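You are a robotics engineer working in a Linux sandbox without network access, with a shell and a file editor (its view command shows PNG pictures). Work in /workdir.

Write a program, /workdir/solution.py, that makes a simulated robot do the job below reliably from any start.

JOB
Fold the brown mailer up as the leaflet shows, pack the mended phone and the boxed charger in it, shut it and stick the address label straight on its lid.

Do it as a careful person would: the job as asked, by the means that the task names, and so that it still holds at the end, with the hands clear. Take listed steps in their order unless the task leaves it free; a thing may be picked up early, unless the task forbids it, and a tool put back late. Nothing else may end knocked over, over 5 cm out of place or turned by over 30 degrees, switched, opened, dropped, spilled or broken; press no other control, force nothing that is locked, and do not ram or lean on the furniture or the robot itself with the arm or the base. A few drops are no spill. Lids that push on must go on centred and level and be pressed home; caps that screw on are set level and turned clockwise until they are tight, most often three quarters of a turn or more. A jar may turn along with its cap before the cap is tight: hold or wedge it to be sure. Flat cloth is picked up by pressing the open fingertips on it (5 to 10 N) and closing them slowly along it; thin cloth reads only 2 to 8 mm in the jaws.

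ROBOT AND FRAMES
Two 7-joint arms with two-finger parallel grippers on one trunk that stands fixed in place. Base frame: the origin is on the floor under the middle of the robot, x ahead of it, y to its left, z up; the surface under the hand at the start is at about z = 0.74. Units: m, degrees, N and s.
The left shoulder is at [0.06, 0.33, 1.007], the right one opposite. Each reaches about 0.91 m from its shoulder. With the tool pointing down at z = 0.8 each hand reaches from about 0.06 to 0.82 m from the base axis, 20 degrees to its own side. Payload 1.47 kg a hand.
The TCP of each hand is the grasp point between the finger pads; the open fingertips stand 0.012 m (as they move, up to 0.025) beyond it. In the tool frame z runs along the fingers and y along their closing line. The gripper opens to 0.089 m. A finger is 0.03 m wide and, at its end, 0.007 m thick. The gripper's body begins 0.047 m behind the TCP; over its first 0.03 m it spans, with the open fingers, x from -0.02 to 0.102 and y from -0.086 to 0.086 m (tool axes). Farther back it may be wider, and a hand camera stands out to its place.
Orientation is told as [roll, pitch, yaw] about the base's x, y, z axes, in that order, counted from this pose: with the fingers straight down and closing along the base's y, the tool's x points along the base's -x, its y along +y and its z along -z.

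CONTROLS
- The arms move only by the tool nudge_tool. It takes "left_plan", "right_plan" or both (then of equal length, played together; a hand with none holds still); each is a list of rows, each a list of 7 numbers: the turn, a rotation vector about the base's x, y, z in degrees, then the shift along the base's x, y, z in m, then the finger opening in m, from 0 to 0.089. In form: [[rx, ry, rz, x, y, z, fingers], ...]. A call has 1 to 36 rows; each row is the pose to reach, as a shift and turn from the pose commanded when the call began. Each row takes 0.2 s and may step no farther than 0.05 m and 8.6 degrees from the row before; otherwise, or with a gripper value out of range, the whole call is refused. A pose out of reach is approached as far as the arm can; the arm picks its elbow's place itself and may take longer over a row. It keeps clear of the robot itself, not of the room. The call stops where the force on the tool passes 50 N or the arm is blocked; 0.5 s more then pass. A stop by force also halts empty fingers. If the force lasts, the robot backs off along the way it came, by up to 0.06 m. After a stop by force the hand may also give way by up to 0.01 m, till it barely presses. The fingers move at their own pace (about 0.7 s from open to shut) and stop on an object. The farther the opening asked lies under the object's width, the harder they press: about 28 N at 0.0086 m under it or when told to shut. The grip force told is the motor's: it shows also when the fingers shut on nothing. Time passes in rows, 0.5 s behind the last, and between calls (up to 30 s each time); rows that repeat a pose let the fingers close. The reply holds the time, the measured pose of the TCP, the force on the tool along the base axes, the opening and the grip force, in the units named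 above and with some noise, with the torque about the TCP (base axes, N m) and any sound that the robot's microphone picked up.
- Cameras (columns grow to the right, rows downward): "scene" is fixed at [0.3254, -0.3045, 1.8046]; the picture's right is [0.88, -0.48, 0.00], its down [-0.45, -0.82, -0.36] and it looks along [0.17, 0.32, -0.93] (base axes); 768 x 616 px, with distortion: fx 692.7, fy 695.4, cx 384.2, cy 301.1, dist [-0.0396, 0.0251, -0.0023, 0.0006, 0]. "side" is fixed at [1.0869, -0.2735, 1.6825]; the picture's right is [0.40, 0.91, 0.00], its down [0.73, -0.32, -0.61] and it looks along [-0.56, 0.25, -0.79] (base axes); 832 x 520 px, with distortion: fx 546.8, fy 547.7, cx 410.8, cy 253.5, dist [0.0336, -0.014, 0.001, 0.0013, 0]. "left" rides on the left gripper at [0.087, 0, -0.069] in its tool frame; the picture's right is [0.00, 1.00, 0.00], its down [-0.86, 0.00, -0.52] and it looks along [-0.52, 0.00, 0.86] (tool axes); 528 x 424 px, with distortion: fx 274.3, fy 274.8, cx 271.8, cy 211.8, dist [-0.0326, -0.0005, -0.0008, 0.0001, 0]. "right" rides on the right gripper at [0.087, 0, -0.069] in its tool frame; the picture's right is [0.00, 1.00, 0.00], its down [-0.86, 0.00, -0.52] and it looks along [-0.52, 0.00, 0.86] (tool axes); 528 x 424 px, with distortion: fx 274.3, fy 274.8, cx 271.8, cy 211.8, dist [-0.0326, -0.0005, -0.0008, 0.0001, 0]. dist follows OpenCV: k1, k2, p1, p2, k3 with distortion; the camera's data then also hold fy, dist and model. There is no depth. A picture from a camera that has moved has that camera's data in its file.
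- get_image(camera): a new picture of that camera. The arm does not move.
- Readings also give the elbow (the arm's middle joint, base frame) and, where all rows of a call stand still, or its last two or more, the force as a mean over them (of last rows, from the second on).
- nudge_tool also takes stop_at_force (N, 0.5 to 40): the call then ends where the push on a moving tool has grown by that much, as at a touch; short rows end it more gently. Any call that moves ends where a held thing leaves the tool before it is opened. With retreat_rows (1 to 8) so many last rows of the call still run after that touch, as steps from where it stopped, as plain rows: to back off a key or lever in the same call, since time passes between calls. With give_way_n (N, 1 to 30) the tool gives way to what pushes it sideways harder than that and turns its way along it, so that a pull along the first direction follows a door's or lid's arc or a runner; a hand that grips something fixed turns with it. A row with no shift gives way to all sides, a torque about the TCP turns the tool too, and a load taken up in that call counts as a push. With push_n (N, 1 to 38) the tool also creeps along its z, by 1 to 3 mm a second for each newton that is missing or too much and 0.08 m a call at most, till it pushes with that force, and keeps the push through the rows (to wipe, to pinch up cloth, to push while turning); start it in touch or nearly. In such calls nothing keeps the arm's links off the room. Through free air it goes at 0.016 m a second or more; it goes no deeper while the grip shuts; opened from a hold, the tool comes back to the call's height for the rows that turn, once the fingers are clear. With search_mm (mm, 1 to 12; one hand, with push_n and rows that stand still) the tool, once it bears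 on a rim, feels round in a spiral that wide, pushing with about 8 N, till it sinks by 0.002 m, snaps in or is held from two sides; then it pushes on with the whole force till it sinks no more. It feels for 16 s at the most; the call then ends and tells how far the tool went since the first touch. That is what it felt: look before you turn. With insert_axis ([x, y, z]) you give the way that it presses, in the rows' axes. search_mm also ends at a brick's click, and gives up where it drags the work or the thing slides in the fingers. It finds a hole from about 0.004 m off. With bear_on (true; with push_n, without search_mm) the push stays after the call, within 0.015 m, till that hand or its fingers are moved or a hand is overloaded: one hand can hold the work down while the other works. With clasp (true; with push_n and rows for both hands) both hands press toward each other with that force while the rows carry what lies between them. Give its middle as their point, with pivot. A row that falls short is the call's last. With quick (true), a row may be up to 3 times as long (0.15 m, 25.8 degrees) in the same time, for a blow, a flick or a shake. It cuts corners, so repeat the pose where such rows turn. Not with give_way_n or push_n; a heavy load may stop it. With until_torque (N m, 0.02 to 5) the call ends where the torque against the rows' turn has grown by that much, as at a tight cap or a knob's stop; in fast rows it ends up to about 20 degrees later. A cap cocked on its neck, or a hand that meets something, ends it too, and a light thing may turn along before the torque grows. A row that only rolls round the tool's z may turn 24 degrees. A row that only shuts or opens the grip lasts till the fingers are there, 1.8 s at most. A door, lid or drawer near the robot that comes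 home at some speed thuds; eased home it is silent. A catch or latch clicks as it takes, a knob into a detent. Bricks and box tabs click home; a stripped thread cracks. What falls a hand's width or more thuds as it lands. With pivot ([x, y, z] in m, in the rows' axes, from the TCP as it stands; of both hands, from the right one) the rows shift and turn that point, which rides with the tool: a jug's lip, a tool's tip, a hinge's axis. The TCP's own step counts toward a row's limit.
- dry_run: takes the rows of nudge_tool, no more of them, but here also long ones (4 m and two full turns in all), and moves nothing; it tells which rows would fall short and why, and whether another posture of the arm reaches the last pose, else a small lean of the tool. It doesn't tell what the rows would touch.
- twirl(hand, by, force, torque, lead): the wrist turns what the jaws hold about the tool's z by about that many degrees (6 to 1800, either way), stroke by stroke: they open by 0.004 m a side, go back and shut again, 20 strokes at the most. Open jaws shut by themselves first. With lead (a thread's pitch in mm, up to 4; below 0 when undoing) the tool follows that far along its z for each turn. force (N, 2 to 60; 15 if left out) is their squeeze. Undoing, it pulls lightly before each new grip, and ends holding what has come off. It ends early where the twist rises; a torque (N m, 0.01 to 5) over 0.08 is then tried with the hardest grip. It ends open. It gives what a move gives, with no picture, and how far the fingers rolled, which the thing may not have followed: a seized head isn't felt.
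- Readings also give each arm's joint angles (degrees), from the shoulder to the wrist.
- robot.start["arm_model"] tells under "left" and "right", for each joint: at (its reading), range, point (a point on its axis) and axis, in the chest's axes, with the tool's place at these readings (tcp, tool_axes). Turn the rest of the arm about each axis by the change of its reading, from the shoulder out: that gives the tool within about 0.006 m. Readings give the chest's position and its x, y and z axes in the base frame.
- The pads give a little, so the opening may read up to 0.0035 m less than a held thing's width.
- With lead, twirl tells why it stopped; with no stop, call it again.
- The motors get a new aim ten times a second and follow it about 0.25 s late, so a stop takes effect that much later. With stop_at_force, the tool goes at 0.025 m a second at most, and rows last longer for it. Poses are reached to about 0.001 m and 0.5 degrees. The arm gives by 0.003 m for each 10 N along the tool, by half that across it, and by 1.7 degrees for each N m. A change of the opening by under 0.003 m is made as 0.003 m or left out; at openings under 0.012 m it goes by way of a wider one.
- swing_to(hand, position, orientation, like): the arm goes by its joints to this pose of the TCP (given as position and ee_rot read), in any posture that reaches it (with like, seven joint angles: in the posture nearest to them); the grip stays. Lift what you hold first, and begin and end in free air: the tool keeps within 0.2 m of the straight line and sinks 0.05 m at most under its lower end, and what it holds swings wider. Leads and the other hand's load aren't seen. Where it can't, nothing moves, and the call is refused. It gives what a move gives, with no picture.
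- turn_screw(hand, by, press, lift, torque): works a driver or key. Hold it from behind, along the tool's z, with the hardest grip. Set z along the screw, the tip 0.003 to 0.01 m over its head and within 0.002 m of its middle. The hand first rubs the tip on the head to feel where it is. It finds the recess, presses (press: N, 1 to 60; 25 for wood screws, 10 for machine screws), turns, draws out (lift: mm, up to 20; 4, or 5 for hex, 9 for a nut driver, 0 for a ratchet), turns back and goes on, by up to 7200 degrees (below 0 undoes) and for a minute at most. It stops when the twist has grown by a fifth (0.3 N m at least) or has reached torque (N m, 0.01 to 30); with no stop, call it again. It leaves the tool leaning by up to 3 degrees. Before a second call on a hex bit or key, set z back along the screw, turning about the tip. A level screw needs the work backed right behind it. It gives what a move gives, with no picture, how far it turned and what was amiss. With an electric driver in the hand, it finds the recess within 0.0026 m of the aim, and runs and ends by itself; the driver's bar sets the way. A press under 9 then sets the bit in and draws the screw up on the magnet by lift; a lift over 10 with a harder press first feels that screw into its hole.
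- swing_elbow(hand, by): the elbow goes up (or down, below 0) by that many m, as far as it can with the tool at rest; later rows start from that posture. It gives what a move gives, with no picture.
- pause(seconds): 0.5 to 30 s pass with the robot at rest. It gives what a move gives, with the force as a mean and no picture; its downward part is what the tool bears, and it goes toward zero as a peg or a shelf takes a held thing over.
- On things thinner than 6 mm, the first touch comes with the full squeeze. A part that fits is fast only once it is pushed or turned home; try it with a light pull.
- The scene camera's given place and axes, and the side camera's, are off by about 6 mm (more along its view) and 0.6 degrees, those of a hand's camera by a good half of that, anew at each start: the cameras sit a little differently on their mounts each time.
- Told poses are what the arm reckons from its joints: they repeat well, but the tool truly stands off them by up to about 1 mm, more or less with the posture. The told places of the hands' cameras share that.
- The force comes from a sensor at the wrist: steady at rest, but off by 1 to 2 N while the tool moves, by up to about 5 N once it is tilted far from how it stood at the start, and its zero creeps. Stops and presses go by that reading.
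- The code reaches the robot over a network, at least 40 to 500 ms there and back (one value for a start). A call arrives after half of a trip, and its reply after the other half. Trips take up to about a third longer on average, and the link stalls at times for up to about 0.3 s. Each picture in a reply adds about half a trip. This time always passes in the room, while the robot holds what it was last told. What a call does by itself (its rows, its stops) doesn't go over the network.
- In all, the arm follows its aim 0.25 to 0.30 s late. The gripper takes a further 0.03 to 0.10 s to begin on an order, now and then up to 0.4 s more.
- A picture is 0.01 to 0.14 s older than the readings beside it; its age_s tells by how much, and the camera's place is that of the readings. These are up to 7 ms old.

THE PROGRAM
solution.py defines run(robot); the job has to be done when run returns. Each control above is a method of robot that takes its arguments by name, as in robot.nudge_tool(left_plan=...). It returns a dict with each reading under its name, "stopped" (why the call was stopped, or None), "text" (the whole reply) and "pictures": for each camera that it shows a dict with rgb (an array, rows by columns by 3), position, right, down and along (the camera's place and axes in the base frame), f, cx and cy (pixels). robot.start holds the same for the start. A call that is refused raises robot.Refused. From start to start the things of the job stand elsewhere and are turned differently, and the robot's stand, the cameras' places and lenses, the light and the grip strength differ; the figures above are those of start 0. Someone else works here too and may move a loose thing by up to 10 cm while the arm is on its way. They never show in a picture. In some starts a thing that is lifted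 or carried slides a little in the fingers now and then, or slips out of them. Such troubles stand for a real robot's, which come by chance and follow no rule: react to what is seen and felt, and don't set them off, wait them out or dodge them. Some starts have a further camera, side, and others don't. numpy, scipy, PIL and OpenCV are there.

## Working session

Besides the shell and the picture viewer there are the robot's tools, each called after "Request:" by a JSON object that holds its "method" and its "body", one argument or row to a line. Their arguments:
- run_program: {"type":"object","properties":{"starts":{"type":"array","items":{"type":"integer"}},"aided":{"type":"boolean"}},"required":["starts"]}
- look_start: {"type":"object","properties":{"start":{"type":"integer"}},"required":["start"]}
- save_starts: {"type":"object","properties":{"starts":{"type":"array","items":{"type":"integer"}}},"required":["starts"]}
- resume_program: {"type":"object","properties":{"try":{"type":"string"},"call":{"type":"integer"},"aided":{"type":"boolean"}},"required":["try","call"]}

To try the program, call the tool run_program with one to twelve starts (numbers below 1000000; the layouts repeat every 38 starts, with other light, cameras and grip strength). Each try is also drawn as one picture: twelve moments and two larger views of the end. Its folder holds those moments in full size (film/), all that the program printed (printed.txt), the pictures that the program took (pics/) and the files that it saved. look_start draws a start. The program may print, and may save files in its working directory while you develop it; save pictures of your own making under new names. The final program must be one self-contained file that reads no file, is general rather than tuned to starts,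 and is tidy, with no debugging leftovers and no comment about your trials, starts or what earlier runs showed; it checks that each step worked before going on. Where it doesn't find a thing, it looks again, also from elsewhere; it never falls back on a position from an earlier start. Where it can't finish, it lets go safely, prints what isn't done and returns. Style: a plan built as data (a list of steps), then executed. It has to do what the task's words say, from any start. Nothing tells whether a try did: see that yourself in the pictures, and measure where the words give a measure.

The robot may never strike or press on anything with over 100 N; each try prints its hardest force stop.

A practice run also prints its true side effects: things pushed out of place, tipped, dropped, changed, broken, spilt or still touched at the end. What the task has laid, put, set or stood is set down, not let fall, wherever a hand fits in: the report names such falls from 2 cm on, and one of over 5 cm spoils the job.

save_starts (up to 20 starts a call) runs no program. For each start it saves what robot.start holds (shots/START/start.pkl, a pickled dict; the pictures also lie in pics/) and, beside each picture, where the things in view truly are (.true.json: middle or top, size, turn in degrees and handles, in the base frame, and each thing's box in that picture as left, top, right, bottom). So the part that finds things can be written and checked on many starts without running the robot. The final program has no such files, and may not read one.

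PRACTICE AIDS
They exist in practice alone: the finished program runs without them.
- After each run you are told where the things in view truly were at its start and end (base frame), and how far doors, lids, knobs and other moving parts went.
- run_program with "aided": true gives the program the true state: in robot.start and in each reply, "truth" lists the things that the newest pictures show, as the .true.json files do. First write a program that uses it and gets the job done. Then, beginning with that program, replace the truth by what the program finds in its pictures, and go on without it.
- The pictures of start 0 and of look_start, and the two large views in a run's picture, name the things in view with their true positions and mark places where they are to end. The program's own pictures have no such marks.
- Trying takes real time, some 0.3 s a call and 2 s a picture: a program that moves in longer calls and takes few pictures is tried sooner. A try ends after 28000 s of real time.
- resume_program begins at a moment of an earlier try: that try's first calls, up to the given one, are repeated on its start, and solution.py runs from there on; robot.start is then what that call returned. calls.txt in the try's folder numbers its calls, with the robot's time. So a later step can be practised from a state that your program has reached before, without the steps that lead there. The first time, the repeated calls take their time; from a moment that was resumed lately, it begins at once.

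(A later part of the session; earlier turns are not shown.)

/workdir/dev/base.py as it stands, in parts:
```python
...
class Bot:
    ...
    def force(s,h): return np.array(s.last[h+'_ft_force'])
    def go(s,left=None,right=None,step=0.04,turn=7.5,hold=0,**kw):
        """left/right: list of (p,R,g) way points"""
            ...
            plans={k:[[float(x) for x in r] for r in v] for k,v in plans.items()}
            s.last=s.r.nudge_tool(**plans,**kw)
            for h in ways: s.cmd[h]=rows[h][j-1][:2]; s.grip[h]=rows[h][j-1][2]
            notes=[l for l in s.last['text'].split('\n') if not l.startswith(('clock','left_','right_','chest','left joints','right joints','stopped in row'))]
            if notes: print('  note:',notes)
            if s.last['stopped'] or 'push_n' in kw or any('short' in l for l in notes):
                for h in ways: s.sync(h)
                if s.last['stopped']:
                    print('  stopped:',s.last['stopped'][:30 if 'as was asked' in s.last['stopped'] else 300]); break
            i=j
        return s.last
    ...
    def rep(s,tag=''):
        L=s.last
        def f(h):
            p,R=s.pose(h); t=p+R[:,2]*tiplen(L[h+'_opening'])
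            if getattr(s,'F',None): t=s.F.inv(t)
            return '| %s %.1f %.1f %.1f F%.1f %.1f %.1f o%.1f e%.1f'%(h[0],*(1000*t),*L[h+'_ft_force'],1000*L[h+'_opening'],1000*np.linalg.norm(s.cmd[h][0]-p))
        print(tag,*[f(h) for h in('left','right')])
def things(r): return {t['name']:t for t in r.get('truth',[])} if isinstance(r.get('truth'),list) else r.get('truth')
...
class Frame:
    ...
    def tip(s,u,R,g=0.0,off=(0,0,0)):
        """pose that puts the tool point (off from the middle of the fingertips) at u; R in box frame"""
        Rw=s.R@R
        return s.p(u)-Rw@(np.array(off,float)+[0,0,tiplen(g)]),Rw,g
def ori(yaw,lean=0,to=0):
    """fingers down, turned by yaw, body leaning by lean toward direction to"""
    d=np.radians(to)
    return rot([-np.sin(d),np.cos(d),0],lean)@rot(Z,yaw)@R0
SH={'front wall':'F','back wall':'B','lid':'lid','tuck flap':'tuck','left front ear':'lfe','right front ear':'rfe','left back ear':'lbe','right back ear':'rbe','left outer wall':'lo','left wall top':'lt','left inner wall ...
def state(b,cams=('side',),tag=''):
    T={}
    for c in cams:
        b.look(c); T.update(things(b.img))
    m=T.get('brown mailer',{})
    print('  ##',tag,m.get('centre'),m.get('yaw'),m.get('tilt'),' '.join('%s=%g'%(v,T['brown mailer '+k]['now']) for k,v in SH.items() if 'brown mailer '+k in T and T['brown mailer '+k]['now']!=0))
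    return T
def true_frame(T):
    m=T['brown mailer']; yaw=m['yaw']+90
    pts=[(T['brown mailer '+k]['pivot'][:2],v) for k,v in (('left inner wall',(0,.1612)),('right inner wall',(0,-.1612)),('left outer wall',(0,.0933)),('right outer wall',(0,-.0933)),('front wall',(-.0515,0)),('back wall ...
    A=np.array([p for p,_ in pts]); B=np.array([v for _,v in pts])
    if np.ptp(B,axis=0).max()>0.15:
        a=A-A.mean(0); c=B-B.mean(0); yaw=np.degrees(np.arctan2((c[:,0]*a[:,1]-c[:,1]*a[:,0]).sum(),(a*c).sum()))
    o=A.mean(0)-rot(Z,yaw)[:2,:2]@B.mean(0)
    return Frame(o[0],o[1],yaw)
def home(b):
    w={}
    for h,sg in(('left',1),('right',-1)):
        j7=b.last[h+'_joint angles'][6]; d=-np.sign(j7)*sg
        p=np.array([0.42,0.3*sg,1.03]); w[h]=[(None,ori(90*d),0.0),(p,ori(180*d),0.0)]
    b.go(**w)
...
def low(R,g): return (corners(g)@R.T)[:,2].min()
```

Request:
{"method": "run_program", "body": {
  "starts": [5],
  "aided": true
}}

```text
start 5: the program ran to its end; ended at 32 s after 17 calls; force stops 0; side effects: post box is still touched; picture: runs/013_start5/film.png
truly, at the start (base frame, m): brown mailer middle [0.543, 0.072, 0.741], turned -89.0 degrees; mended phone middle [0.687, -0.282, 0.754], turned 139.0 degrees; brown mailer inside top [0.547, 0.072, 0.743], turned -89.0 degrees; boxed charger middle [0.764, -0.194, 0.756], turned 139.0 degrees; address label middle [0.672, 0.381, 0.815], turned -55.0 degrees; brown mailer left front ear middle [0.461, 0.183, 0.741], turned to -0.0 degrees (shut 90.0, open 0.0); brown mailer front wall middle [0.461, 0.071, 0.741], turned to 0.0 degrees (shut 90.0, open 0.0); brown mailer left outer wall middle [0.541, 0.196, 0.741], turned to -0.0 degrees (shut 90.0, open 0.0); brown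 mailer left wall top middle [0.541, 0.229, 0.741], turned to -0.0 degrees (shut 90.0, open 0.0); brown mailer left inner wall middle [0.54, 0.262, 0.741], turned to -0.0 degrees (shut 90.0, open 0.0); brown mailer left back ear middle [0.622, 0.185, 0.741], turned to 0.0 degrees (shut 90.0, open 0.0); brown mailer right front ear middle [0.463, -0.042, 0.741], turned to -0.0 degrees (shut 90.0, open 0.0); brown mailer back wall middle [0.625, 0.073, 0.741], turned to -0.0 degrees (shut 90.0, open 0.0); brown mailer right outer wall middle [0.544, -0.052, 0.741], turned to -0.0 degrees (shut 90.0, open 0.0); brown mailer right wall top middle [0.544, -0.086, 0.741], turned to -0.0 degrees (shut 90.0, open 0.0); brown mailer left lid wing middle [0.704, 0.178, 0.741], turned to 0.0 degrees (shut 90.0, open 0.0)
truly, at the end (base frame, m): brown mailer middle [0.573, 0.07, 0.741], turned -89.0 degrees; mended phone middle [0.687, -0.282, 0.754], turned 139.0 degrees; brown mailer inside top [0.577, 0.07, 0.743], turned -89.0 degrees; boxed charger middle [0.764, -0.194, 0.756], turned 139.0 degrees; address label middle [0.672, 0.381, 0.815], turned -55.0 degrees; brown mailer left outer wall middle [0.571, 0.194, 0.742], turned to 0.1 degrees (shut 90.0, open 0.0); brown mailer front wall middle [0.492, 0.068, 0.742], turned to 1.0 degrees (shut 90.0, open 0.0); brown mailer left back ear middle [0.651, 0.184, 0.741], turned to 0.0 degrees (shut 90.0, open 0.0); brown mailer left wall top middle [0.57, 0.228, 0.742], turned to -0.0 degrees (shut 90.0, open 0.0); brown mailer right front ear middle [0.495, -0.044, 0.742], turned to 0.0 degrees (shut 90.0, open 0.0); brown mailer back wall middle [0.655, 0.072, 0.741], turned to 0.0 degrees (shut 90.0, open 0.0); brown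 mailer left front ear middle [0.49, 0.181, 0.742], turned to 0.0 degrees (shut 90.0, open 0.0); brown mailer left inner wall middle [0.569, 0.261, 0.742], turned to -0.0 degrees (shut 90.0, open 0.0); brown mailer right outer wall middle [0.576, -0.054, 0.742], turned to -0.0 degrees (shut 90.0, open 0.0); brown mailer left lid wing middle [0.733, 0.178, 0.742], turned to 0.1 degrees (shut 90.0, open 0.0); brown mailer lid middle [0.736, 0.073, 0.742], turned to -0.0 degrees (shut 90.0, open 0.0)
truly, parts that move: brown mailer left front ear turns from 90 (shut) to 0 (open) degrees: -0 at the start, -0 to -0 on the way, 0 at the end; brown mailer front wall turns from 90 (shut) to 0 (open) degrees: 0 at the start, 0 to 1 on the way, 1 at the end; brown mailer left outer wall turns from 90 (shut) to 0 (open) degrees: -0 at the start, -0 to 0.1 on the way, 0.1 at the end; brown mailer left wall top turns from 90 (shut) to 0 (open) degrees: -0 at the start, -0 to -0 on the way, -0 at the end; brown mailer left inner wall turns from 90 (shut) to 0 (open) degrees: -0 at the start, -0 to -0 on the way, -0 at the end; brown mailer left back ear turns from 90 (shut) to 0 (open) degrees: 0 at the start, 0 to 0 on the way, 0 at the end; brown mailer right front ear turns from 90 (shut) to 0 (open) degrees: -0 at the start, -0 to -0 on the way, 0 at the end; brown mailer back wall turns from 90 (shut) to 0 (open) degrees: -0 at the start, -0 to -0 on the way, 0 at the end
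  ## dragged [0.57, 0.071, 0.742] -89.0 0 F=0.1 lo=0.1 lw=0.1
hold | l 30.8 70.4 3.7 F-5.3 1.4 15.3 o0.0 e0.0 | r -133.1 -49.5 99.8 F0.1 -0.1 -0.1 o0.0 e0.6
  stopped: stopped in row 7 (right hand):
table | l 31.2 70.4 3.7 F-4.4 1.0 15.0 o0.0 e0.4 | r -105.2 -35.6 4.5 F0.1 -0.1 -0.1 o24.5 e0.0
edge | l 32.0 70.3 3.4 F-2.3 1.1 14.5 o0.0 e1.1 | r -97.2 -35.3 4.3 F-3.5 -1.1 1.7 o24.8 e0.0
a12 | l 32.3 70.2 3.4 F-3.1 1.4 15.8 o0.0 e1.4 | r -90.8 -34.4 17.4 F-0.2 0.3 0.3 o24.5 e0.0
  ##  [0.573, 0.07, 0.741] -89.0 0 F=1 lo=0.1 lw=0.1
a24 | l 32.4 70.2 3.4 F-3.4 1.4 16.0 o0.0 e1.5 | r -78.1 -35.3 29.0 F0.5 0.4 0.1 o24.5 e0.0
  ##  [0.573, 0.07, 0.741] -89.0 0 F=1 lo=0.1 lw=0.1
```

```bash
cd /workdir; python3 - <<'E'
s=open('dev/base.py').read()
s=s.replace("""print('  stopped:',s.last['stopped'][:30 if 'as was asked' in s.last['stopped'] else 300]); break""","""
                    if 'as was asked' not in s.last['stopped']: print('  stopped:',s.last['stopped'][:300])
                    break""")
s=s.replace("def state(b,cams=('side',),tag=''):","def state(b,cams=('side',),tag='',quiet=False):").replace("    print('  ##',tag","    if not quiet: print('  ##',tag")
open('dev/base.py','w').write(s)
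E
cat > dev/e6.py <<'E'
def run(robot):
    b=Bot(robot); F=b.F=true_frame(things(robot.start))
    home(b)
    b.go(left=[F.tip([0.0,0.0,0.1],ori(180),0.089),F.tip([0.0,0.0,0.006],ori(180),0.089)],hold=2)
    b.go(left=[(None,None,None)],hold=5,push_n=12)
    b.go(left=[F.tip([0.03,0.0,0.003],ori(180),0.089)],step=0.004,hold=1,push_n=12); b.rep('drag')
    b.go(left=[F.tip([0.04,0.03,0.1],ori(180),0.0)])
    T=state(b,tag='dragged'); F=b.F=true_frame(T)
    b.go(right=[(None,ori(270),0),([0.42,-0.15,1.0],ori(270),0)])
    RL=ori(180,25,70)
    b.go(left=[F.tip([0.035,0.03,0.1],RL),F.tip([0.035,0.03,0.006],RL)],right=[F.tip([-0.133,-0.05,0.1],ori(270))],hold=1)
    b.go(left=[(None,None,None)],hold=7,push_n=25,insert_axis=[0,0,-1]); b.rep('hold')
    b.go(left=[(b.cmd['left'][0]-[0.004,0,0],None,None)],hold=5,push_n=25,bear_on=True,insert_axis=[0,0,-1]); b.rep('hold')
    for tilt,push,st in [(12,8,0.001),(12,8,0.003),(12,5,0.001),(12,5,0.003),(3,8,0.001),(3,8,0.003),(20,8,0.001),(20,5,0.001),(-8,8,0.001),(8,6,0.002)]:
        R,g=ori(270,tilt,180),(0.05 if tilt>5 else 0.085); off=(0,-g/2,0); v=-0.03
        if tilt<0: g=0; off=(0,0.0065,0)
        dz=(R@np.array(off))[2]-low(R,g)
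        P=lambda u,z,R=R:F.tip([u,v,z],R,g,off)
        b.go(right=[P(-0.13,0.03),P(-0.117,0.005+dz)],hold=3)
        b.go(right=[P(-0.117,-0.003+dz)],step=0.001,stop_at_force=1.5)
        b.go(right=[(None,None,None)],hold=5,push_n=push,insert_axis=[1,0,0]); f0=b.force('right')
        p=b.cmd['right'][0]; zs=np.arange(st,0.0181,st)
        b.go(right=[(p+[0.061-np.sqrt(0.061**2-z*z),0,z],None,None) for z in zs],hold=1,push_n=push,insert_axis=[1,0,0])
        T=state(b,quiet=True); print(tilt,push,st,'f0',f0,'f',b.force('right'),'dz %.1f'%(1000*(b.cmd['right'][0]-p)[2]),'wall',T['brown mailer front wall']['now'],T['brown mailer']['centre'],T['brown mailer']['yaw'],end=' ')
        F=b.F=true_frame(T)
        b.go(right=[P(-0.125,0.022),P(-0.125,0.05)],hold=1); T=state(b,quiet=True); print('released',T['brown mailer front wall']['now'])
        b.go(right=[F.tip([-0.1,v,0.04],ori(270),0),F.tip([-0.1,v,0.01],ori(270),0)],hold=2)
        b.go(right=[F.tip([-0.1,v,0.0],ori(270),0)],step=0.003,stop_at_force=5)
        b.go(right=[F.tip([-0.1,v,0.03],ori(270),0)])
E
cat dev/base.py dev/e6.py > solution.py
```

```text
(no output)
```

Request:
{"method": "run_program", "body": {
  "starts": [5],
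  "aided": true
}}

```text
start 5: the program ran to its end; ended at 172 s after 111 calls; force stops 0; side effects: post box is still touched; picture: runs/014_start5/film.png
truly, at the start (base frame, m): brown mailer middle [0.543, 0.072, 0.741], turned -89.0 degrees; mended phone middle [0.687, -0.282, 0.754], turned 139.0 degrees; brown mailer inside top [0.547, 0.072, 0.743], turned -89.0 degrees; boxed charger middle [0.764, -0.194, 0.756], turned 139.0 degrees; address label middle [0.672, 0.381, 0.815], turned -55.0 degrees; brown mailer left front ear middle [0.461, 0.183, 0.741], turned to -0.0 degrees (shut 90.0, open 0.0); brown mailer front wall middle [0.461, 0.071, 0.741], turned to 0.0 degrees (shut 90.0, open 0.0); brown mailer left outer wall middle [0.541, 0.196, 0.741], turned to -0.0 degrees (shut 90.0, open 0.0); brown mailer left wall top middle [0.541, 0.229, 0.741], turned to -0.0 degrees (shut 90.0, open 0.0); brown mailer left inner wall middle [0.54, 0.262, 0.741], turned to -0.0 degrees (shut 90.0, open 0.0); brown mailer left back ear middle [0.622, 0.185, 0.741], turned to 0.0 degrees (shut 90.0, open 0.0); brown mailer right front ear middle [0.463, -0.042, 0.741], turned to -0.0 degrees (shut 90.0, open 0.0); brown mailer back wall middle [0.625, 0.073, 0.741], turned to -0.0 degrees (shut 90.0, open 0.0); brown mailer right outer wall middle [0.544, -0.052, 0.741], turned to -0.0 degrees (shut 90.0, open 0.0); brown mailer right wall top middle [0.544, -0.086, 0.741], turned to -0.0 degrees (shut 90.0, open 0.0); brown mailer left lid wing middle [0.704, 0.178, 0.741], turned to 0.0 degrees (shut 90.0, open 0.0)
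truly, at the end (base frame, m): brown mailer middle [0.575, 0.068, 0.742], turned -88.0 degrees; mended phone middle [0.687, -0.282, 0.754], turned 139.0 degrees; brown mailer inside top [0.579, 0.068, 0.743], turned -88.0 degrees; boxed charger middle [0.764, -0.194, 0.756], turned 139.0 degrees; address label middle [0.672, 0.381, 0.815], turned -55.0 degrees; brown mailer front wall middle [0.493, 0.066, 0.742], turned to -0.1 degrees (shut 90.0, open 0.0); brown mailer back wall middle [0.657, 0.071, 0.742], turned to 0.2 degrees (shut 90.0, open 0.0); brown mailer left back ear middle [0.652, 0.183, 0.742], turned to 0.1 degrees (shut 90.0, open 0.0); brown mailer left outer wall middle [0.571, 0.192, 0.742], turned to 0.5 degrees (shut 90.0, open 0.0); brown mailer right front ear middle [0.498, -0.047, 0.742], turned to -0.0 degrees (shut 90.0, open 0.0); brown mailer left wall top middle [0.57, 0.226, 0.742], turned to -0.0 degrees (shut 90.0, open 0.0); brown mailer lid middle [0.737, 0.073, 0.742], turned to 0.3 degrees (shut 90.0, open 0.0); brown mailer left lid wing middle [0.734, 0.177, 0.742], turned to 0.0 degrees (shut 90.0, open 0.0); brown mailer left front ear middle [0.491, 0.178, 0.742], turned to 0.1 degrees (shut 90.0, open 0.0); brown mailer right outer wall middle [0.579, -0.056, 0.742], turned to 0.3 degrees (shut 90.0, open 0.0); brown mailer left inner wall middle [0.569, 0.259, 0.742], turned to -0.0 degrees (shut 90.0, open 0.0)
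truly, parts that move: brown mailer left front ear turns from 90 (shut) to 0 (open) degrees: -0 at the start, -0 to 0.2 on the way, 0.1 at the end; brown mailer front wall turns from 90 (shut) to 0 (open) degrees: 0 at the start, -0.1 to 4.6 on the way, -0.1 at the end; brown mailer left outer wall turns from 90 (shut) to 0 (open) degrees: -0 at the start, -0 to 0.8 on the way, 0.5 at the end; brown mailer left wall top turns from 90 (shut) to 0 (open) degrees: -0 at the start, -0 to -0 on the way, -0 at the end; brown mailer left inner wall turns from 90 (shut) to 0 (open) degrees: -0 at the start, -0 to -0 on the way, -0 at the end; brown mailer left back ear turns from 90 (shut) to 0 (open) degrees: 0 at the start, 0 to 0.1 on the way, 0.1 at the end; brown mailer right front ear turns from 90 (shut) to 0 (open) degrees: -0 at the start, -0 to -0 on the way, -0 at the end; brown mailer back wall turns from 90 (shut) to 0 (open) degrees: -0 at the start, -0 to 4.1 on the way, 0.2 at the end
drag | l 28.9 -1.4 -0.3 F-2.9 0.1 9.1 o91.4 e0.0 | r -127.3 -370.1 266.2 F0.1 0.0 -0.1 o0.0 e0.7
  ## dragged [0.569, 0.07, 0.741] -89.0 0 F=0.2 lfe=0.2 rbe=0.3 lo=0.1 ro=0.2
hold | l 38.8 31.2 5.2 F-7.6 3.9 25.4 o0.0 e0.0 | r -133.9 -49.8 100.1 F0.1 0.1 0.1 o0.0 e1.0
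hold | l 38.8 31.2 5.1 F-3.2 2.3 25.7 o0.0 e0.0 | r -133.9 -49.8 100.1 F0.1 0.1 0.0 o0.0 e1.0
12 8 0.001 f0 [-2.4  0.1  4.2] f [-0.1  0.3  0.2] dz 15.7 wall -0.1 [0.572, 0.069, 0.742] -89.0 released -0.1
12 8 0.003 f0 [-2.  -0.3  3.8] f [-0.1 -0.2  0. ] dz 15.4 wall -0.1 [0.573, 0.069, 0.742] -89.0 released -0.1
12 5 0.001 f0 [-2.  -0.2  3.2] f [-0.2  0.   0.1] dz 16.1 wall -0.1 [0.573, 0.069, 0.742] -89.0 released -0.1
12 5 0.003 f0 [-4.6 -2.2  1.5] f [-5.2 -1.6 -0.5] dz 15.9 wall 4.1 [0.573, 0.069, 0.745] -89.0 released 0.7
3 8 0.001 f0 [-7.8 -2.2  2.2] f [-8.2 -2.7 -0.2] dz 15.5 wall 4.5 [0.575, 0.069, 0.745] -89.0 released 0.5
3 8 0.003 f0 [-1.2 -0.1  1.9] f [-0.3  0.   0.2] dz 17.2 wall 0.2 [0.574, 0.069, 0.742] -89.0 released 0.2
20 8 0.001 f0 [-2.6  0.   4.1] f [ 0.1 -0.1  0.1] dz 15.0 wall -0.1 [0.574, 0.069, 0.742] -89.0 released -0.1
20 5 0.001 f0 [-3.8 -0.6  1.4] f [-0.2 -0.3  0. ] dz 17.8 wall -0.1 [0.574, 0.069, 0.742] -89.0 released -0.1
-8 8 0.001 f0 [-7.8 -2.8  3.3] f [-8.4 -2.3 -0.3] dz 15.2 wall 4.6 [0.575, 0.068, 0.745] -88.0 released 0.5
8 6 0.002 f0 [-1.1 -0.5  2.1] f [-0.3 -0.4 -0.2] dz 17.3 wall -0.1 [0.575, 0.068, 0.742] -88.0 released -0.1
```

```bash
cd /workdir; cat > dev/e7.py <<'E'
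def run(robot):
    b=Bot(robot); F=b.F=true_frame(things(robot.start))
    home(b)
    b.go(left=[F.tip([0.0,0.0,0.1],ori(180),0.07),F.tip([0.0,0.0,0.006],ori(180),0.07)],hold=2)
    b.go(left=[(None,None,None)],hold=5,push_n=8)
    b.go(left=[F.tip([0.03,0.0,0.003],ori(180),0.07)],step=0.004,hold=1,push_n=8); b.rep('drag')
    b.go(left=[F.tip([0.04,0.03,0.1],ori(180),0.0)])
    T=state(b,tag='dragged'); F=b.F=true_frame(T)
    b.go(right=[(None,ori(270),0),([0.42,-0.15,1.0],ori(270),0)])
    RL=ori(180,25,90)
    b.go(left=[F.tip([-0.03,0.05,0.1],RL),F.tip([-0.03,0.05,0.007],RL)],right=[F.tip([-0.15,-0.05,0.1],ori(270))],hold=1)
    b.go(left=[(None,None,None)],hold=7,push_n=25,insert_axis=[0,0,-1]); b.rep('hold')
    b.go(left=[(b.cmd['left'][0]-[0.004,0,0],None,None)],hold=5,push_n=25,bear_on=True,insert_axis=[0,0,-1]); b.rep('hold')
    trials=[(0,6,0.002),(0,6,0.002),(0,4,0.002),(0,8,0.003),(5,6,0.002),(-8,6,0.002),(-8,4,0.002),(0,6,0.002)]
    for i,(tilt,push,st) in enumerate(trials):
        T=state(b,quiet=True); F=b.F=true_frame(T)
        R,g=ori(270,tilt,180),0; off=(0,0.0065,0); v=-0.035
        dz=(R@np.array(off))[2]-low(R,g)
        P=lambda u,z,R=R:F.tip([u,v,z],R,g,off)
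        b.go(right=[P(-0.13,0.03),P(-0.116,0.005+dz)],hold=3)
        b.go(right=[P(-0.116,-0.003+dz)],step=0.001,stop_at_force=2.5)
        b.go(right=[(b.cmd['right'][0]-[0,0,0.002],None,None)],hold=6,push_n=push,insert_axis=[1,0,0]); f0=b.force('right')
        p=b.cmd['right'][0]; zs=np.arange(st,0.0241,st)
        b.go(right=[(p+[0.061-np.sqrt(0.061**2-z*z),0,z],None,None) for z in zs],hold=1,push_n=push,insert_axis=[1,0,0])
        T=state(b,quiet=True); print(tilt,push,st,'f0',f0,'f',b.force('right'),'dz %.1f'%(1000*(b.cmd['right'][0]-p)[2]),'wall',T['brown mailer front wall']['now'],T['brown mailer']['centre'],T['brown mailer']['yaw'],end=' ')
        F=b.F=true_frame(T)
        b.go(right=[P(-0.125,0.022),P(-0.125,0.05)],hold=1); T=state(b,quiet=True); print('released',T['brown mailer front wall']['now'])
        if i==len(trials)-1: break
        b.go(right=[F.tip([-0.1,v,0.04],ori(270),0),F.tip([-0.1,v,0.01],ori(270),0)],hold=2)
        b.go(right=[F.tip([-0.1,v,0.0],ori(270),0)],step=0.003,stop_at_force=5)
        b.go(right=[F.tip([-0.1,v,0.03],ori(270),0)])
    if T['brown mailer front wall']['now']<8: return
    b.go(left=[F.tip([-0.03,0.05,0.02],RL),F.tip([0.03,0.06,0.007],RL)],hold=1)
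    b.go(left=[(None,None,None)],hold=7,push_n=15,bear_on=True,insert_axis=[0,0,-1])
    R=ori(270,25,180); P=lambda u,z,R=R:F.tip([u,v,z],R,g,off)
    b.go(right=[P(-0.13,0.03),P(-0.125,0.004),P(-0.108,0.004)])
    for a in (45,70,90,110,130,150):
        r=0.05
        b.go(right=[P(-0.0515-r*np.cos(x)-0.002*np.sin(x),0.0015+r*np.sin(x)-0.002*np.cos(x)) for x in np.radians(np.linspace(max(5,a-70),a,10))],hold=3); b.rep('push%d'%a); state(b)
        b.go(right=[P(-0.0515-r*np.cos(x)-0.002*np.sin(x),0.0015+r*np.sin(x)-0.002*np.cos(x)) for x in np.radians(np.linspace(a,max(5,a-70),10))],hold=2); state(b,tag='released')
    robot.pause(seconds=20); state(b,tag='20s later')
E
cat dev/base.py dev/e7.py > solution.py
```

```text
(no output)
```

Request:
{"method": "run_program", "body": {
  "starts": [5],
  "aided": true
}}

```text
start 5: the program ran to its end; ended at 135 s after 96 calls; force stops 0; side effects: post box is still touched; picture: runs/015_start5/film.png
truly, at the start (base frame, m): brown mailer middle [0.543, 0.072, 0.741], turned -89.0 degrees; mended phone middle [0.687, -0.282, 0.754], turned 139.0 degrees; brown mailer inside top [0.547, 0.072, 0.743], turned -89.0 degrees; boxed charger middle [0.764, -0.194, 0.756], turned 139.0 degrees; address label middle [0.672, 0.381, 0.815], turned -55.0 degrees; brown mailer left front ear middle [0.461, 0.183, 0.741], turned to -0.0 degrees (shut 90.0, open 0.0); brown mailer front wall middle [0.461, 0.071, 0.741], turned to 0.0 degrees (shut 90.0, open 0.0); brown mailer left outer wall middle [0.541, 0.196, 0.741], turned to -0.0 degrees (shut 90.0, open 0.0); brown mailer left wall top middle [0.541, 0.229, 0.741], turned to -0.0 degrees (shut 90.0, open 0.0); brown mailer left inner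 wall middle [0.54, 0.262, 0.741], turned to -0.0 degrees (shut 90.0, open 0.0); brown mailer left back ear middle [0.622, 0.185, 0.741], turned to 0.0 degrees (shut 90.0, open 0.0); brown mailer right front ear middle [0.463, -0.042, 0.741], turned to -0.0 degrees (shut 90.0, open 0.0); brown mailer back wall middle [0.625, 0.073, 0.741], turned to -0.0 degrees (shut 90.0, open 0.0); brown mailer right outer wall middle [0.544, -0.052, 0.741], turned to -0.0 degrees (shut 90.0, open 0.0); brown mailer right wall top middle [0.544, -0.086, 0.741], turned to -0.0 degrees (shut 90.0, open 0.0); brown mailer left lid wing middle [0.704, 0.178, 0.741], turned to 0.0 degrees (shut 90.0, open 0.0)
truly, at the end (base frame, m): brown mailer middle [0.574, 0.072, 0.741], turned -87.0 degrees; mended phone middle [0.687, -0.282, 0.754], turned 139.0 degrees; brown mailer inside top [0.578, 0.072, 0.743], turned -87.0 degrees; boxed charger middle [0.764, -0.194, 0.756], turned 139.0 degrees; address label middle [0.672, 0.381, 0.815], turned -55.0 degrees; brown mailer left outer wall middle [0.566, 0.196, 0.742], turned to 0.1 degrees (shut 90.0, open 0.0); brown mailer left front ear middle [0.487, 0.18, 0.742], turned to 0.1 degrees (shut 90.0, open 0.0); brown mailer front wall middle [0.492, 0.067, 0.741], turned to 0.1 degrees (shut 90.0, open 0.0); brown mailer left wall top middle [0.564, 0.23, 0.742], turned to -0.0 degrees (shut 90.0, open 0.0); brown mailer right front ear middle [0.5, -0.045, 0.742], turned to 0.0 degrees (shut 90.0, open 0.0); brown mailer left back ear middle [0.648, 0.189, 0.742], turned to 0.0 degrees (shut 90.0, open 0.0); brown mailer back wall middle [0.656, 0.077, 0.742], turned to -0.0 degrees (shut 90.0, open 0.0); brown mailer left inner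 wall middle [0.562, 0.263, 0.742], turned to -0.0 degrees (shut 90.0, open 0.0); brown mailer right outer wall middle [0.581, -0.052, 0.742], turned to 0.1 degrees (shut 90.0, open 0.0); brown mailer right wall top middle [0.583, -0.085, 0.742], turned to -0.0 degrees (shut 90.0, open 0.0); brown mailer left lid wing middle [0.73, 0.186, 0.742], turned to 0.0 degrees (shut 90.0, open 0.0)
truly, parts that move: brown mailer left front ear turns from 90 (shut) to 0 (open) degrees: -0 at the start, -0 to 0.1 on the way, 0.1 at the end; brown mailer front wall turns from 90 (shut) to 0 (open) degrees: 0 at the start, 0 to 0.8 on the way, 0.1 at the end; brown mailer left outer wall turns from 90 (shut) to 0 (open) degrees: -0 at the start, -0 to 0.1 on the way, 0.1 at the end; brown mailer left wall top turns from 90 (shut) to 0 (open) degrees: -0 at the start, -0 to -0 on the way, -0 at the end; brown mailer left inner wall turns from 90 (shut) to 0 (open) degrees: -0 at the start, -0 to -0 on the way, -0 at the end; brown mailer left back ear turns from 90 (shut) to 0 (open) degrees: 0 at the start, 0 to 0 on the way, 0 at the end; brown mailer right front ear turns from 90 (shut) to 0 (open) degrees: -0 at the start, -0 to -0 on the way, 0 at the end; brown mailer back wall turns from 90 (shut) to 0 (open) degrees: -0 at the start, -0 to -0 on the way, -0 at the end
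drag | l 29.3 0.3 2.1 F-2.6 -0.4 7.4 o71.1 e0.0 | r -126.9 -371.1 265.8 F0.2 -0.2 -0.1 o0.0 e0.7
  ## dragged [0.567, 0.072, 0.742] -89.0 0 F=0.1
hold | l -28.6 50.5 3.5 F-8.0 3.0 24.4 o0.0 e0.0 | r -150.1 -50.0 100.3 F0.3 -0.1 0.2 o0.0 e0.3
hold | l -28.7 50.5 3.5 F-2.8 2.7 26.3 o0.0 e0.0 | r -150.1 -50.0 100.3 F0.2 -0.1 0.0 o0.0 e0.3
0 6 0.002 f0 [-6.3 -1.8  6.2] f [0.  0.2 0.2] dz 22.2 wall 0.1 [0.57, 0.071, 0.741] -89.0 released 0.1
0 6 0.002 f0 [-6.  -1.9  5.9] f [ 0.  -0.2  0.1] dz 22.1 wall 0.1 [0.571, 0.071, 0.741] -88.0 released 0.1
0 4 0.002 f0 [-3.7 -0.5  4.8] f [ 0.  -0.1  0. ] dz 22.2 wall 0.8 [0.571, 0.071, 0.741] -88.0 released 0.8
0 8 0.003 f0 [-8.2 -1.7  7. ] f [ 0.  -0.2  0.1] dz 22.3 wall 0.7 [0.572, 0.072, 0.741] -88.0 released 0.7
5 6 0.002 f0 [-4.5 -1.6  8. ] f [ 0.1 -0.2  0.1] dz 20.4 wall 0.1 [0.572, 0.072, 0.741] -88.0 released 0.1
-8 6 0.002 f0 [-5.8 -1.1  5.9] f [-0.4 -0.2 -0.1] dz 22.3 wall 0.1 [0.573, 0.072, 0.741] -87.0 released 0.1
-8 4 0.002 f0 [-4.  -1.6  4.8] f [-0.2 -0.2 -0.1] dz 22.0 wall 0.7 [0.573, 0.072, 0.741] -87.0 released 0.7
0 6 0.002 f0 [-5.7 -0.2  5.6] f [-0.1 -0.2 -0.2] dz 22.5 wall 0.1 [0.574, 0.072, 0.741] -87.0 released 0.1
```

```bash
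cd /workdir; cat > dev/e8.py <<'E'
def run(robot):
    b=Bot(robot); F=b.F=true_frame(things(robot.start))
    home(b)
    b.go(left=[F.tip([0.0,0.0,0.1],ori(180),0.07),F.tip([0.0,0.0,0.006],ori(180),0.07)],hold=2)
    b.go(left=[(None,None,None)],hold=5,push_n=8)
    b.go(left=[F.tip([-0.05,0.0,0.003],ori(180),0.07)],step=0.004,hold=1,push_n=8); b.rep('drag')
    b.go(left=[F.tip([-0.05,0.03,0.1],ori(180),0.0)])
    T=state(b,tag='dragged'); F=b.F=true_frame(T)
    b.go(right=[(None,ori(270),0),([0.42,-0.15,1.0],ori(270),0)])
    RL=ori(180,25,90)
    R,g=ori(270,45,180),0; off=(0,0.0065,0); v=-0.035
    P=lambda u,z,R=R:F.tip([u,v,z],R,g,off)
    b.go(left=[F.tip([0.0,0.06,0.1],RL),F.tip([0.0,0.06,0.007],RL)],right=[P(-0.15,0.06)],hold=1)
    b.go(left=[(None,None,None)],hold=7,push_n=20,bear_on=True,insert_axis=[0,0,-1]); b.rep('hold')
    b.go(right=[P(-0.13,-0.01),P(-0.108,-0.01)],hold=3); b.rep('under'); print(b.last['right_joint angles'])
    for z in (-0.006,-0.003,0,0.003,0.006,0.009,0.012,0.016,0.02):
        b.go(right=[P(-0.107,z)],hold=4); b.rep('z'); state(b)
    b.go(right=[P(-0.13,0.02)],hold=1); state(b,tag='released')
    b.go(left=[F.tip([0.0,0.06,0.02],RL),F.tip([0.03,0.06,0.007],RL)],hold=1)
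    b.go(left=[(None,None,None)],hold=7,push_n=15,bear_on=True,insert_axis=[0,0,-1])
    b.go(right=[P(-0.125,0.002),P(-0.108,0.002)])
    for a in (45,70,90,110,130,150):
        r=0.05
        b.go(right=[P(-0.0515-r*np.cos(x)-0.002*np.sin(x),0.0015+r*np.sin(x)-0.002*np.cos(x)) for x in np.radians(np.linspace(max(5,a-70),a,10))],hold=4); b.rep('push%d'%a); state(b)
        b.go(right=[P(-0.0515-r*np.cos(x)-0.002*np.sin(x),0.0015+r*np.sin(x)-0.002*np.cos(x)) for x in np.radians(np.linspace(a,max(5,a-70),10))],hold=2); state(b,tag='released')
    robot.pause(seconds=20); state(b,tag='20s later')
E
cat dev/base.py dev/e8.py > solution.py
```

```text
(no output)
```

Request:
{"method": "run_program", "body": {
  "starts": [5],
  "aided": true
}}

```text
start 5: the program ran to its end; ended at 107 s after 60 calls; force stops 0; side effects: post box is still touched; picture: runs/016_start5/film.png
truly, at the start (base frame, m): brown mailer middle [0.543, 0.072, 0.741], turned -89.0 degrees; mended phone middle [0.687, -0.282, 0.754], turned 139.0 degrees; brown mailer inside top [0.547, 0.072, 0.743], turned -89.0 degrees; boxed charger middle [0.764, -0.194, 0.756], turned 139.0 degrees; address label middle [0.672, 0.381, 0.815], turned -55.0 degrees; brown mailer left front ear middle [0.461, 0.183, 0.741], turned to -0.0 degrees (shut 90.0, open 0.0); brown mailer front wall middle [0.461, 0.071, 0.741], turned to 0.0 degrees (shut 90.0, open 0.0); brown mailer left outer wall middle [0.541, 0.196, 0.741], turned to -0.0 degrees (shut 90.0, open 0.0); brown mailer left wall top middle [0.541, 0.229, 0.741], turned to -0.0 degrees (shut 90.0, open 0.0); brown mailer left inner wall middle [0.54, 0.262, 0.741], turned to -0.0 degrees (shut 90.0, open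 0.0); brown mailer left back ear middle [0.622, 0.185, 0.741], turned to 0.0 degrees (shut 90.0, open 0.0); brown mailer right front ear middle [0.463, -0.042, 0.741], turned to -0.0 degrees (shut 90.0, open 0.0); brown mailer back wall middle [0.625, 0.073, 0.741], turned to -0.0 degrees (shut 90.0, open 0.0); brown mailer right outer wall middle [0.544, -0.052, 0.741], turned to -0.0 degrees (shut 90.0, open 0.0); brown mailer right wall top middle [0.544, -0.086, 0.741], turned to -0.0 degrees (shut 90.0, open 0.0); brown mailer left lid wing middle [0.704, 0.178, 0.741], turned to 0.0 degrees (shut 90.0, open 0.0)
truly, at the end (base frame, m): brown mailer middle [0.523, 0.07, 0.741], turned -90.0 degrees; mended phone middle [0.687, -0.282, 0.754], turned 139.0 degrees; brown mailer inside top [0.527, 0.07, 0.743], turned -90.0 degrees; boxed charger middle [0.764, -0.194, 0.756], turned 139.0 degrees; address label middle [0.672, 0.381, 0.815], turned -55.0 degrees; brown mailer left outer wall middle [0.523, 0.194, 0.742], turned to 0.0 degrees (shut 90.0, open 0.0); brown mailer front wall middle [0.442, 0.07, 0.742], turned to 0.9 degrees (shut 90.0, open 0.0); brown mailer left back ear middle [0.604, 0.182, 0.742], turned to 0.3 degrees (shut 90.0, open 0.0); brown mailer left wall top middle [0.523, 0.228, 0.742], turned to -0.0 degrees (shut 90.0, open 0.0); brown mailer right front ear middle [0.443, -0.043, 0.742], turned to 0.0 degrees (shut 90.0, open 0.0); brown mailer left front ear middle [0.443, 0.182, 0.742], turned to 0.1 degrees (shut 90.0, open 0.0); brown mailer back wall middle [0.605, 0.07, 0.741], turned to 0.0 degrees (shut 90.0, open 0.0); brown mailer left inner wall middle [0.523, 0.261, 0.742], turned to -0.0 degrees (shut 90.0, open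 0.0); brown mailer right outer wall middle [0.523, -0.054, 0.742], turned to 0.2 degrees (shut 90.0, open 0.0); brown mailer left lid wing middle [0.686, 0.174, 0.742], turned to 0.1 degrees (shut 90.0, open 0.0); brown mailer lid middle [0.686, 0.07, 0.742], turned to -0.0 degrees (shut 90.0, open 0.0)
truly, parts that move: brown mailer left front ear turns from 90 (shut) to 0 (open) degrees: -0 at the start, -0 to 0.1 on the way, 0.1 at the end; brown mailer front wall turns from 90 (shut) to 0 (open) degrees: 0 at the start, 0 to 6.4 on the way, 0.9 at the end; brown mailer left outer wall turns from 90 (shut) to 0 (open) degrees: -0 at the start, -0 to 0.1 on the way, 0 at the end; brown mailer left wall top turns from 90 (shut) to 0 (open) degrees: -0 at the start, -0 to -0 on the way, -0 at the end; brown mailer left inner wall turns from 90 (shut) to 0 (open) degrees: -0 at the start, -0 to -0 on the way, -0 at the end; brown mailer left back ear turns from 90 (shut) to 0 (open) degrees: 0 at the start, 0 to 0.3 on the way, 0.3 at the end; brown mailer right front ear turns from 90 (shut) to 0 (open) degrees: -0 at the start, -0 to -0 on the way, 0 at the end; brown mailer back wall turns from 90 (shut) to 0 (open) degrees: -0 at the start, -0 to -0 on the way, 0 at the end
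F=1.1 lfe=0.1 lbe=0.3 ro=0.1 lw=0.2
z | l -0.8 60.1 3.4 F-4.3 1.4 20.3 o0.0 e2.1 | r -112.2 -34.7 1.0 F0.2 0.1 0.2 o0.0 e0.9
  ##  [0.505, 0.071, 0.741] -89.0 0 F=1.1 lfe=0.1 lbe=0.3 ro=0.1 lw=0.2
z | l -0.7 60.1 3.4 F-4.3 1.3 20.5 o0.0 e2.2 | r -112.4 -34.7 4.7 F-0.2 0.0 0.2 o0.0 e1.0
  ##  [0.505, 0.071, 0.741] -89.0 0 F=1.1 lfe=0.1 lbe=0.3 ro=0.1 lw=0.2
z | l -0.7 60.1 3.4 F-4.2 1.2 20.2 o0.0 e2.2 | r -111.8 -35.1 7.2 F0.1 0.1 0.0 o0.0 e0.4
  ##  [0.505, 0.071, 0.741] -89.0 0 F=1.1 lfe=0.1 lbe=0.3 ro=0.1 lw=0.2
z | l -0.5 60.0 3.4 F-4.0 1.0 20.0 o0.0 e2.3 | r -112.1 -35.1 10.8 F0.2 0.1 0.2 o0.0 e0.9
  ##  [0.505, 0.071, 0.741] -89.0 0 F=1.1 lfe=0.1 lbe=0.3 ro=0.1 lw=0.2
z | l -0.5 60.0 3.4 F-4.1 1.1 19.9 o0.0 e2.3 | r -111.6 -35.3 15.6 F0.0 0.0 0.3 o0.0 e0.3
  ##  [0.505, 0.071, 0.741] -89.0 0 F=1.1 lfe=0.1 lbe=0.3 ro=0.1 lw=0.2
  ## released [0.505, 0.071, 0.741] -89.0 0 F=1.1 lfe=0.1 lbe=0.3 ro=0.1 lw=0.2
push45 | l 30.9 59.8 3.8 F-4.3 0.1 14.0 o0.0 e0.2 | r -93.2 -35.4 31.0 F0.1 0.2 0.2 o0.0 e0.6
  ##  [0.522, 0.07, 0.741] -90.0 0 F=0.9 lfe=0.1 lbe=0.3 ro=0.2 lw=0.2
  ## released [0.523, 0.07, 0.741] -90.0 0 F=0.9 lfe=0.1 lbe=0.3 ro=0.2 lw=0.2
push70 | l 31.1 59.8 3.8 F-4.2 0.3 14.3 o0.0 e0.4 | r -75.3 -35.2 43.0 F0.0 0.2 0.3 o0.0 e0.4
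  ##  [0.523, 0.07, 0.741] -90.0 0 F=0.9 lfe=0.1 lbe=0.3 ro=0.2 lw=0.2
  ## released [0.523, 0.07, 0.741] -90.0 0 F=0.9 lfe=0.1 lbe=0.3 ro=0.2 lw=0.2
push90 | l 31.2 59.5 3.6 F-3.8 0.2 14.2 o0.0 e0.7 | r -58.3 -34.9 46.8 F-0.2 0.0 0.3 o0.0 e0.3
  ##  [0.523, 0.07, 0.741] -90.0 0 F=0.9 lfe=0.1 lbe=0.3 ro=0.2 rt=-0.1 lw=0.2
  ## released [0.523, 0.07, 0.741] -90.0 0 F=0.9 lfe=0.1 lbe=0.3 ro=0.2 lw=0.2
push110 | l 31.4 59.6 3.6 F-3.3 0.0 15.3 o0.0 e0.8 | r -41.4 -35.2 44.3 F0.1 0.2 0.2 o0.0 e0.7
  ##  [0.523, 0.07, 0.741] -90.0 0 F=0.9 lfe=0.1 lbe=0.3 ro=0.2 rt=-0.1 lw=0.2
  ## released [0.523, 0.07, 0.741] -90.0 0 F=0.9 lfe=0.1 lbe=0.3 ro=0.2 lw=0.2
push130 | l 31.6 59.6 3.6 F-2.7 -0.3 15.1 o0.0 e0.9 | r -25.5 -34.9 36.5 F0.1 0.1 0.2 o0.0 e0.2
  ##  [0.523, 0.07, 0.741] -90.0 0 F=0.9 lfe=0.1 lbe=0.3 ro=0.2 rt=-0.1 lw=0.2
  ## released [0.523, 0.07, 0.741] -90.0 0 F=0.9 lfe=0.1 lbe=0.3 ro=0.2 lw=0.1
push150 | l 31.7 59.6 3.6 F-2.7 -0.3 15.0 o0.0 e1.0 | r -14.0 -35.3 23.5 F-0.1 0.2 0.3 o0.0 e0.4
  ##  [0.523, 0.07, 0.741] -90.0 0 F=0.9 lfe=0.1 lbe=0.3 ro=0.2 rt=-0.1
  ## released [0.523, 0.07, 0.741] -90.0 0 F=0.9 lfe=0.1 lbe=0.3 ro=0.2 lw=0.1
  ## 20s later [0.523, 0.07, 0.741] -90.0 0 F=0.9 lfe=0.1 lbe=0.3 ro=0.2 lw=0.1
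```

```bash
cd /workdir; head -14 runs/016_start5/printed.txt | cut -c1-200; cd runs/016_start5; ls pics | grep png | head -8; python3 -c "
import cv2,glob,numpy as np
fs=sorted(glob.glob('pics/*side.png'))
cv2.imwrite('/workdir/dev/m.png',np.hstack([cv2.resize(cv2.imread(f)[60:400,200:600],None,fx=1.5,fy=1.5) for f in (fs[2],fs[5])]))"
```

```text
drag | l -46.9 0.3 2.6 F3.0 0.2 7.1 o70.7 e0.0 | r -127.2 -370.2 265.9 F0.2 -0.1 -0.1 o0.0 e0.4
  ## dragged [0.501, 0.071, 0.742] -89.0 0 F=0.1 lbe=0.3 ro=0.1
hold | l -2.9 60.3 3.5 F-7.2 1.8 20.2 o0.0 e0.0 | r -155.2 -34.9 55.5 F-0.1 0.3 0.1 o0.0 e0.7
under | l -2.0 60.4 3.6 F-5.2 1.1 19.1 o0.0 e0.9 | r -113.3 -34.6 -14.9 F-0.3 0.6 -0.4 o0.0 e0.9
[30.8, 28.4, 30.7, 133.8, -102.0, 50.1, 56.0]
z | l -1.7 60.3 3.6 F-4.7 0.8 19.0 o0.0 e1.2 | r -112.8 -35.1 -10.8 F-1.1 0.4 -0.6 o0.0 e1.2
  ##  [0.504, 0.071, 0.741] -89.0 0 F=4 lfe=0.1 lbe=0.3 ro=0.1 lw=0.2
z | l -0.9 60.1 3.5 F-4.3 0.6 18.6 o0.0 e1.9 | r -112.0 -35.6 -8.1 F-2.2 -1.3 -1.7 o0.0 e0.9
  ##  [0.505, 0.071, 0.741] -89.0 0 F=6.4 lfe=0.1 lbe=0.3 ro=0.1 lw=0.2
z | l -0.8 60.1 3.5 F-4.0 0.7 18.6 o0.0 e2.0 | r -112.1 -35.1 -4.5 F0.0 0.1 0.2 o0.0 e0.6
  ##  [0.505, 0.071, 0.741] -89.0 0 F=1.3 lfe=0.1 lbe=0.3 ro=0.1 lw=0.2
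z | l -0.8 60.1 3.4 F-4.5 1.3 20.3 o0.0 e2.1 | r -112.2 -35.1 -1.5 F0.1 0.3 0.0 o0.0 e0.7
  ##  [0.505, 0.071, 0.741] -89.0 0 F=1.1 lfe=0.1 lbe=0.3 ro=0.1 lw=0.2
z | l -0.8 60.1 3.4 F-4.3 1.4 20.3 o0.0 e2.1 | r -112.2 -34.7 1.0 F0.2 0.1 0.2 o0.0 e0.9
000_left.png
000_right.png
000_scene.png
000_side.png
009_side.png
017_side.png
019_side.png
021_side.png
```

View /workdir/dev/m.png

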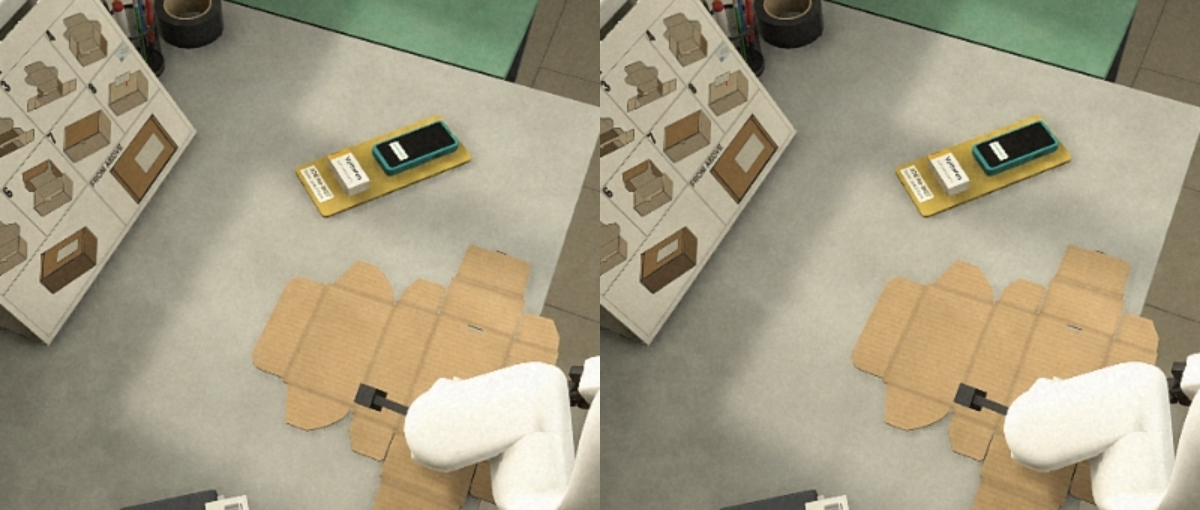

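```bash
cd /workdir; python3 - <<'E'
s=open('dev/e8.py').read()
a=s.index("    b.go(right=[P(-0.13,-0.01)"); e=s.index("    for a in (45")
s=s[:a]+"""    T=state(b,quiet=True); F=b.F=true_frame(T)
    b.go(right=[P(-0.13,-0.035),P(-0.088,-0.035)],hold=3)
    for z in (-0.03,-0.027,-0.024,-0.021,-0.018,-0.014,-0.008,0.0,0.01):
        b.go(right=[P(-0.088,z)],hold=6); T=state(b,quiet=True); print(z,b.force('right'),T['brown mailer front wall']['now'],T['brown mailer']['centre'])
    b.go(right=[P(-0.13,0.01)],hold=1); T=state(b,tag='released')
    if T['brown mailer front wall']['now']<8: return
    b.go(left=[F.tip([0.0,0.06,0.02],RL),F.tip([0.03,0.06,0.007],RL)],hold=1)
    b.go(left=[(None,None,None)],hold=7,push_n=15,bear_on=True,insert_axis=[0,0,-1])
    T=state(b,quiet=True); F=b.F=true_frame(T)
    b.go(right=[P(-0.125,-0.005),P(-0.1,-0.005)])
"""+s[e:]
s=s.replace("b.rep('push%d'%a); state(b)","T=state(b,quiet=True); print(a,b.force('right'),T['brown mailer front wall']['now'],T['brown mailer']['centre'],end=' ')").replace("hold=2); state(b,tag='released')","hold=2); T=state(b,quiet=True); print('released',T['brown mailer front wall']['now'])")
open('dev/e8.py','w').write(s)
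E
cat dev/base.py dev/e8.py > solution.py
```

```text
(no output)
```

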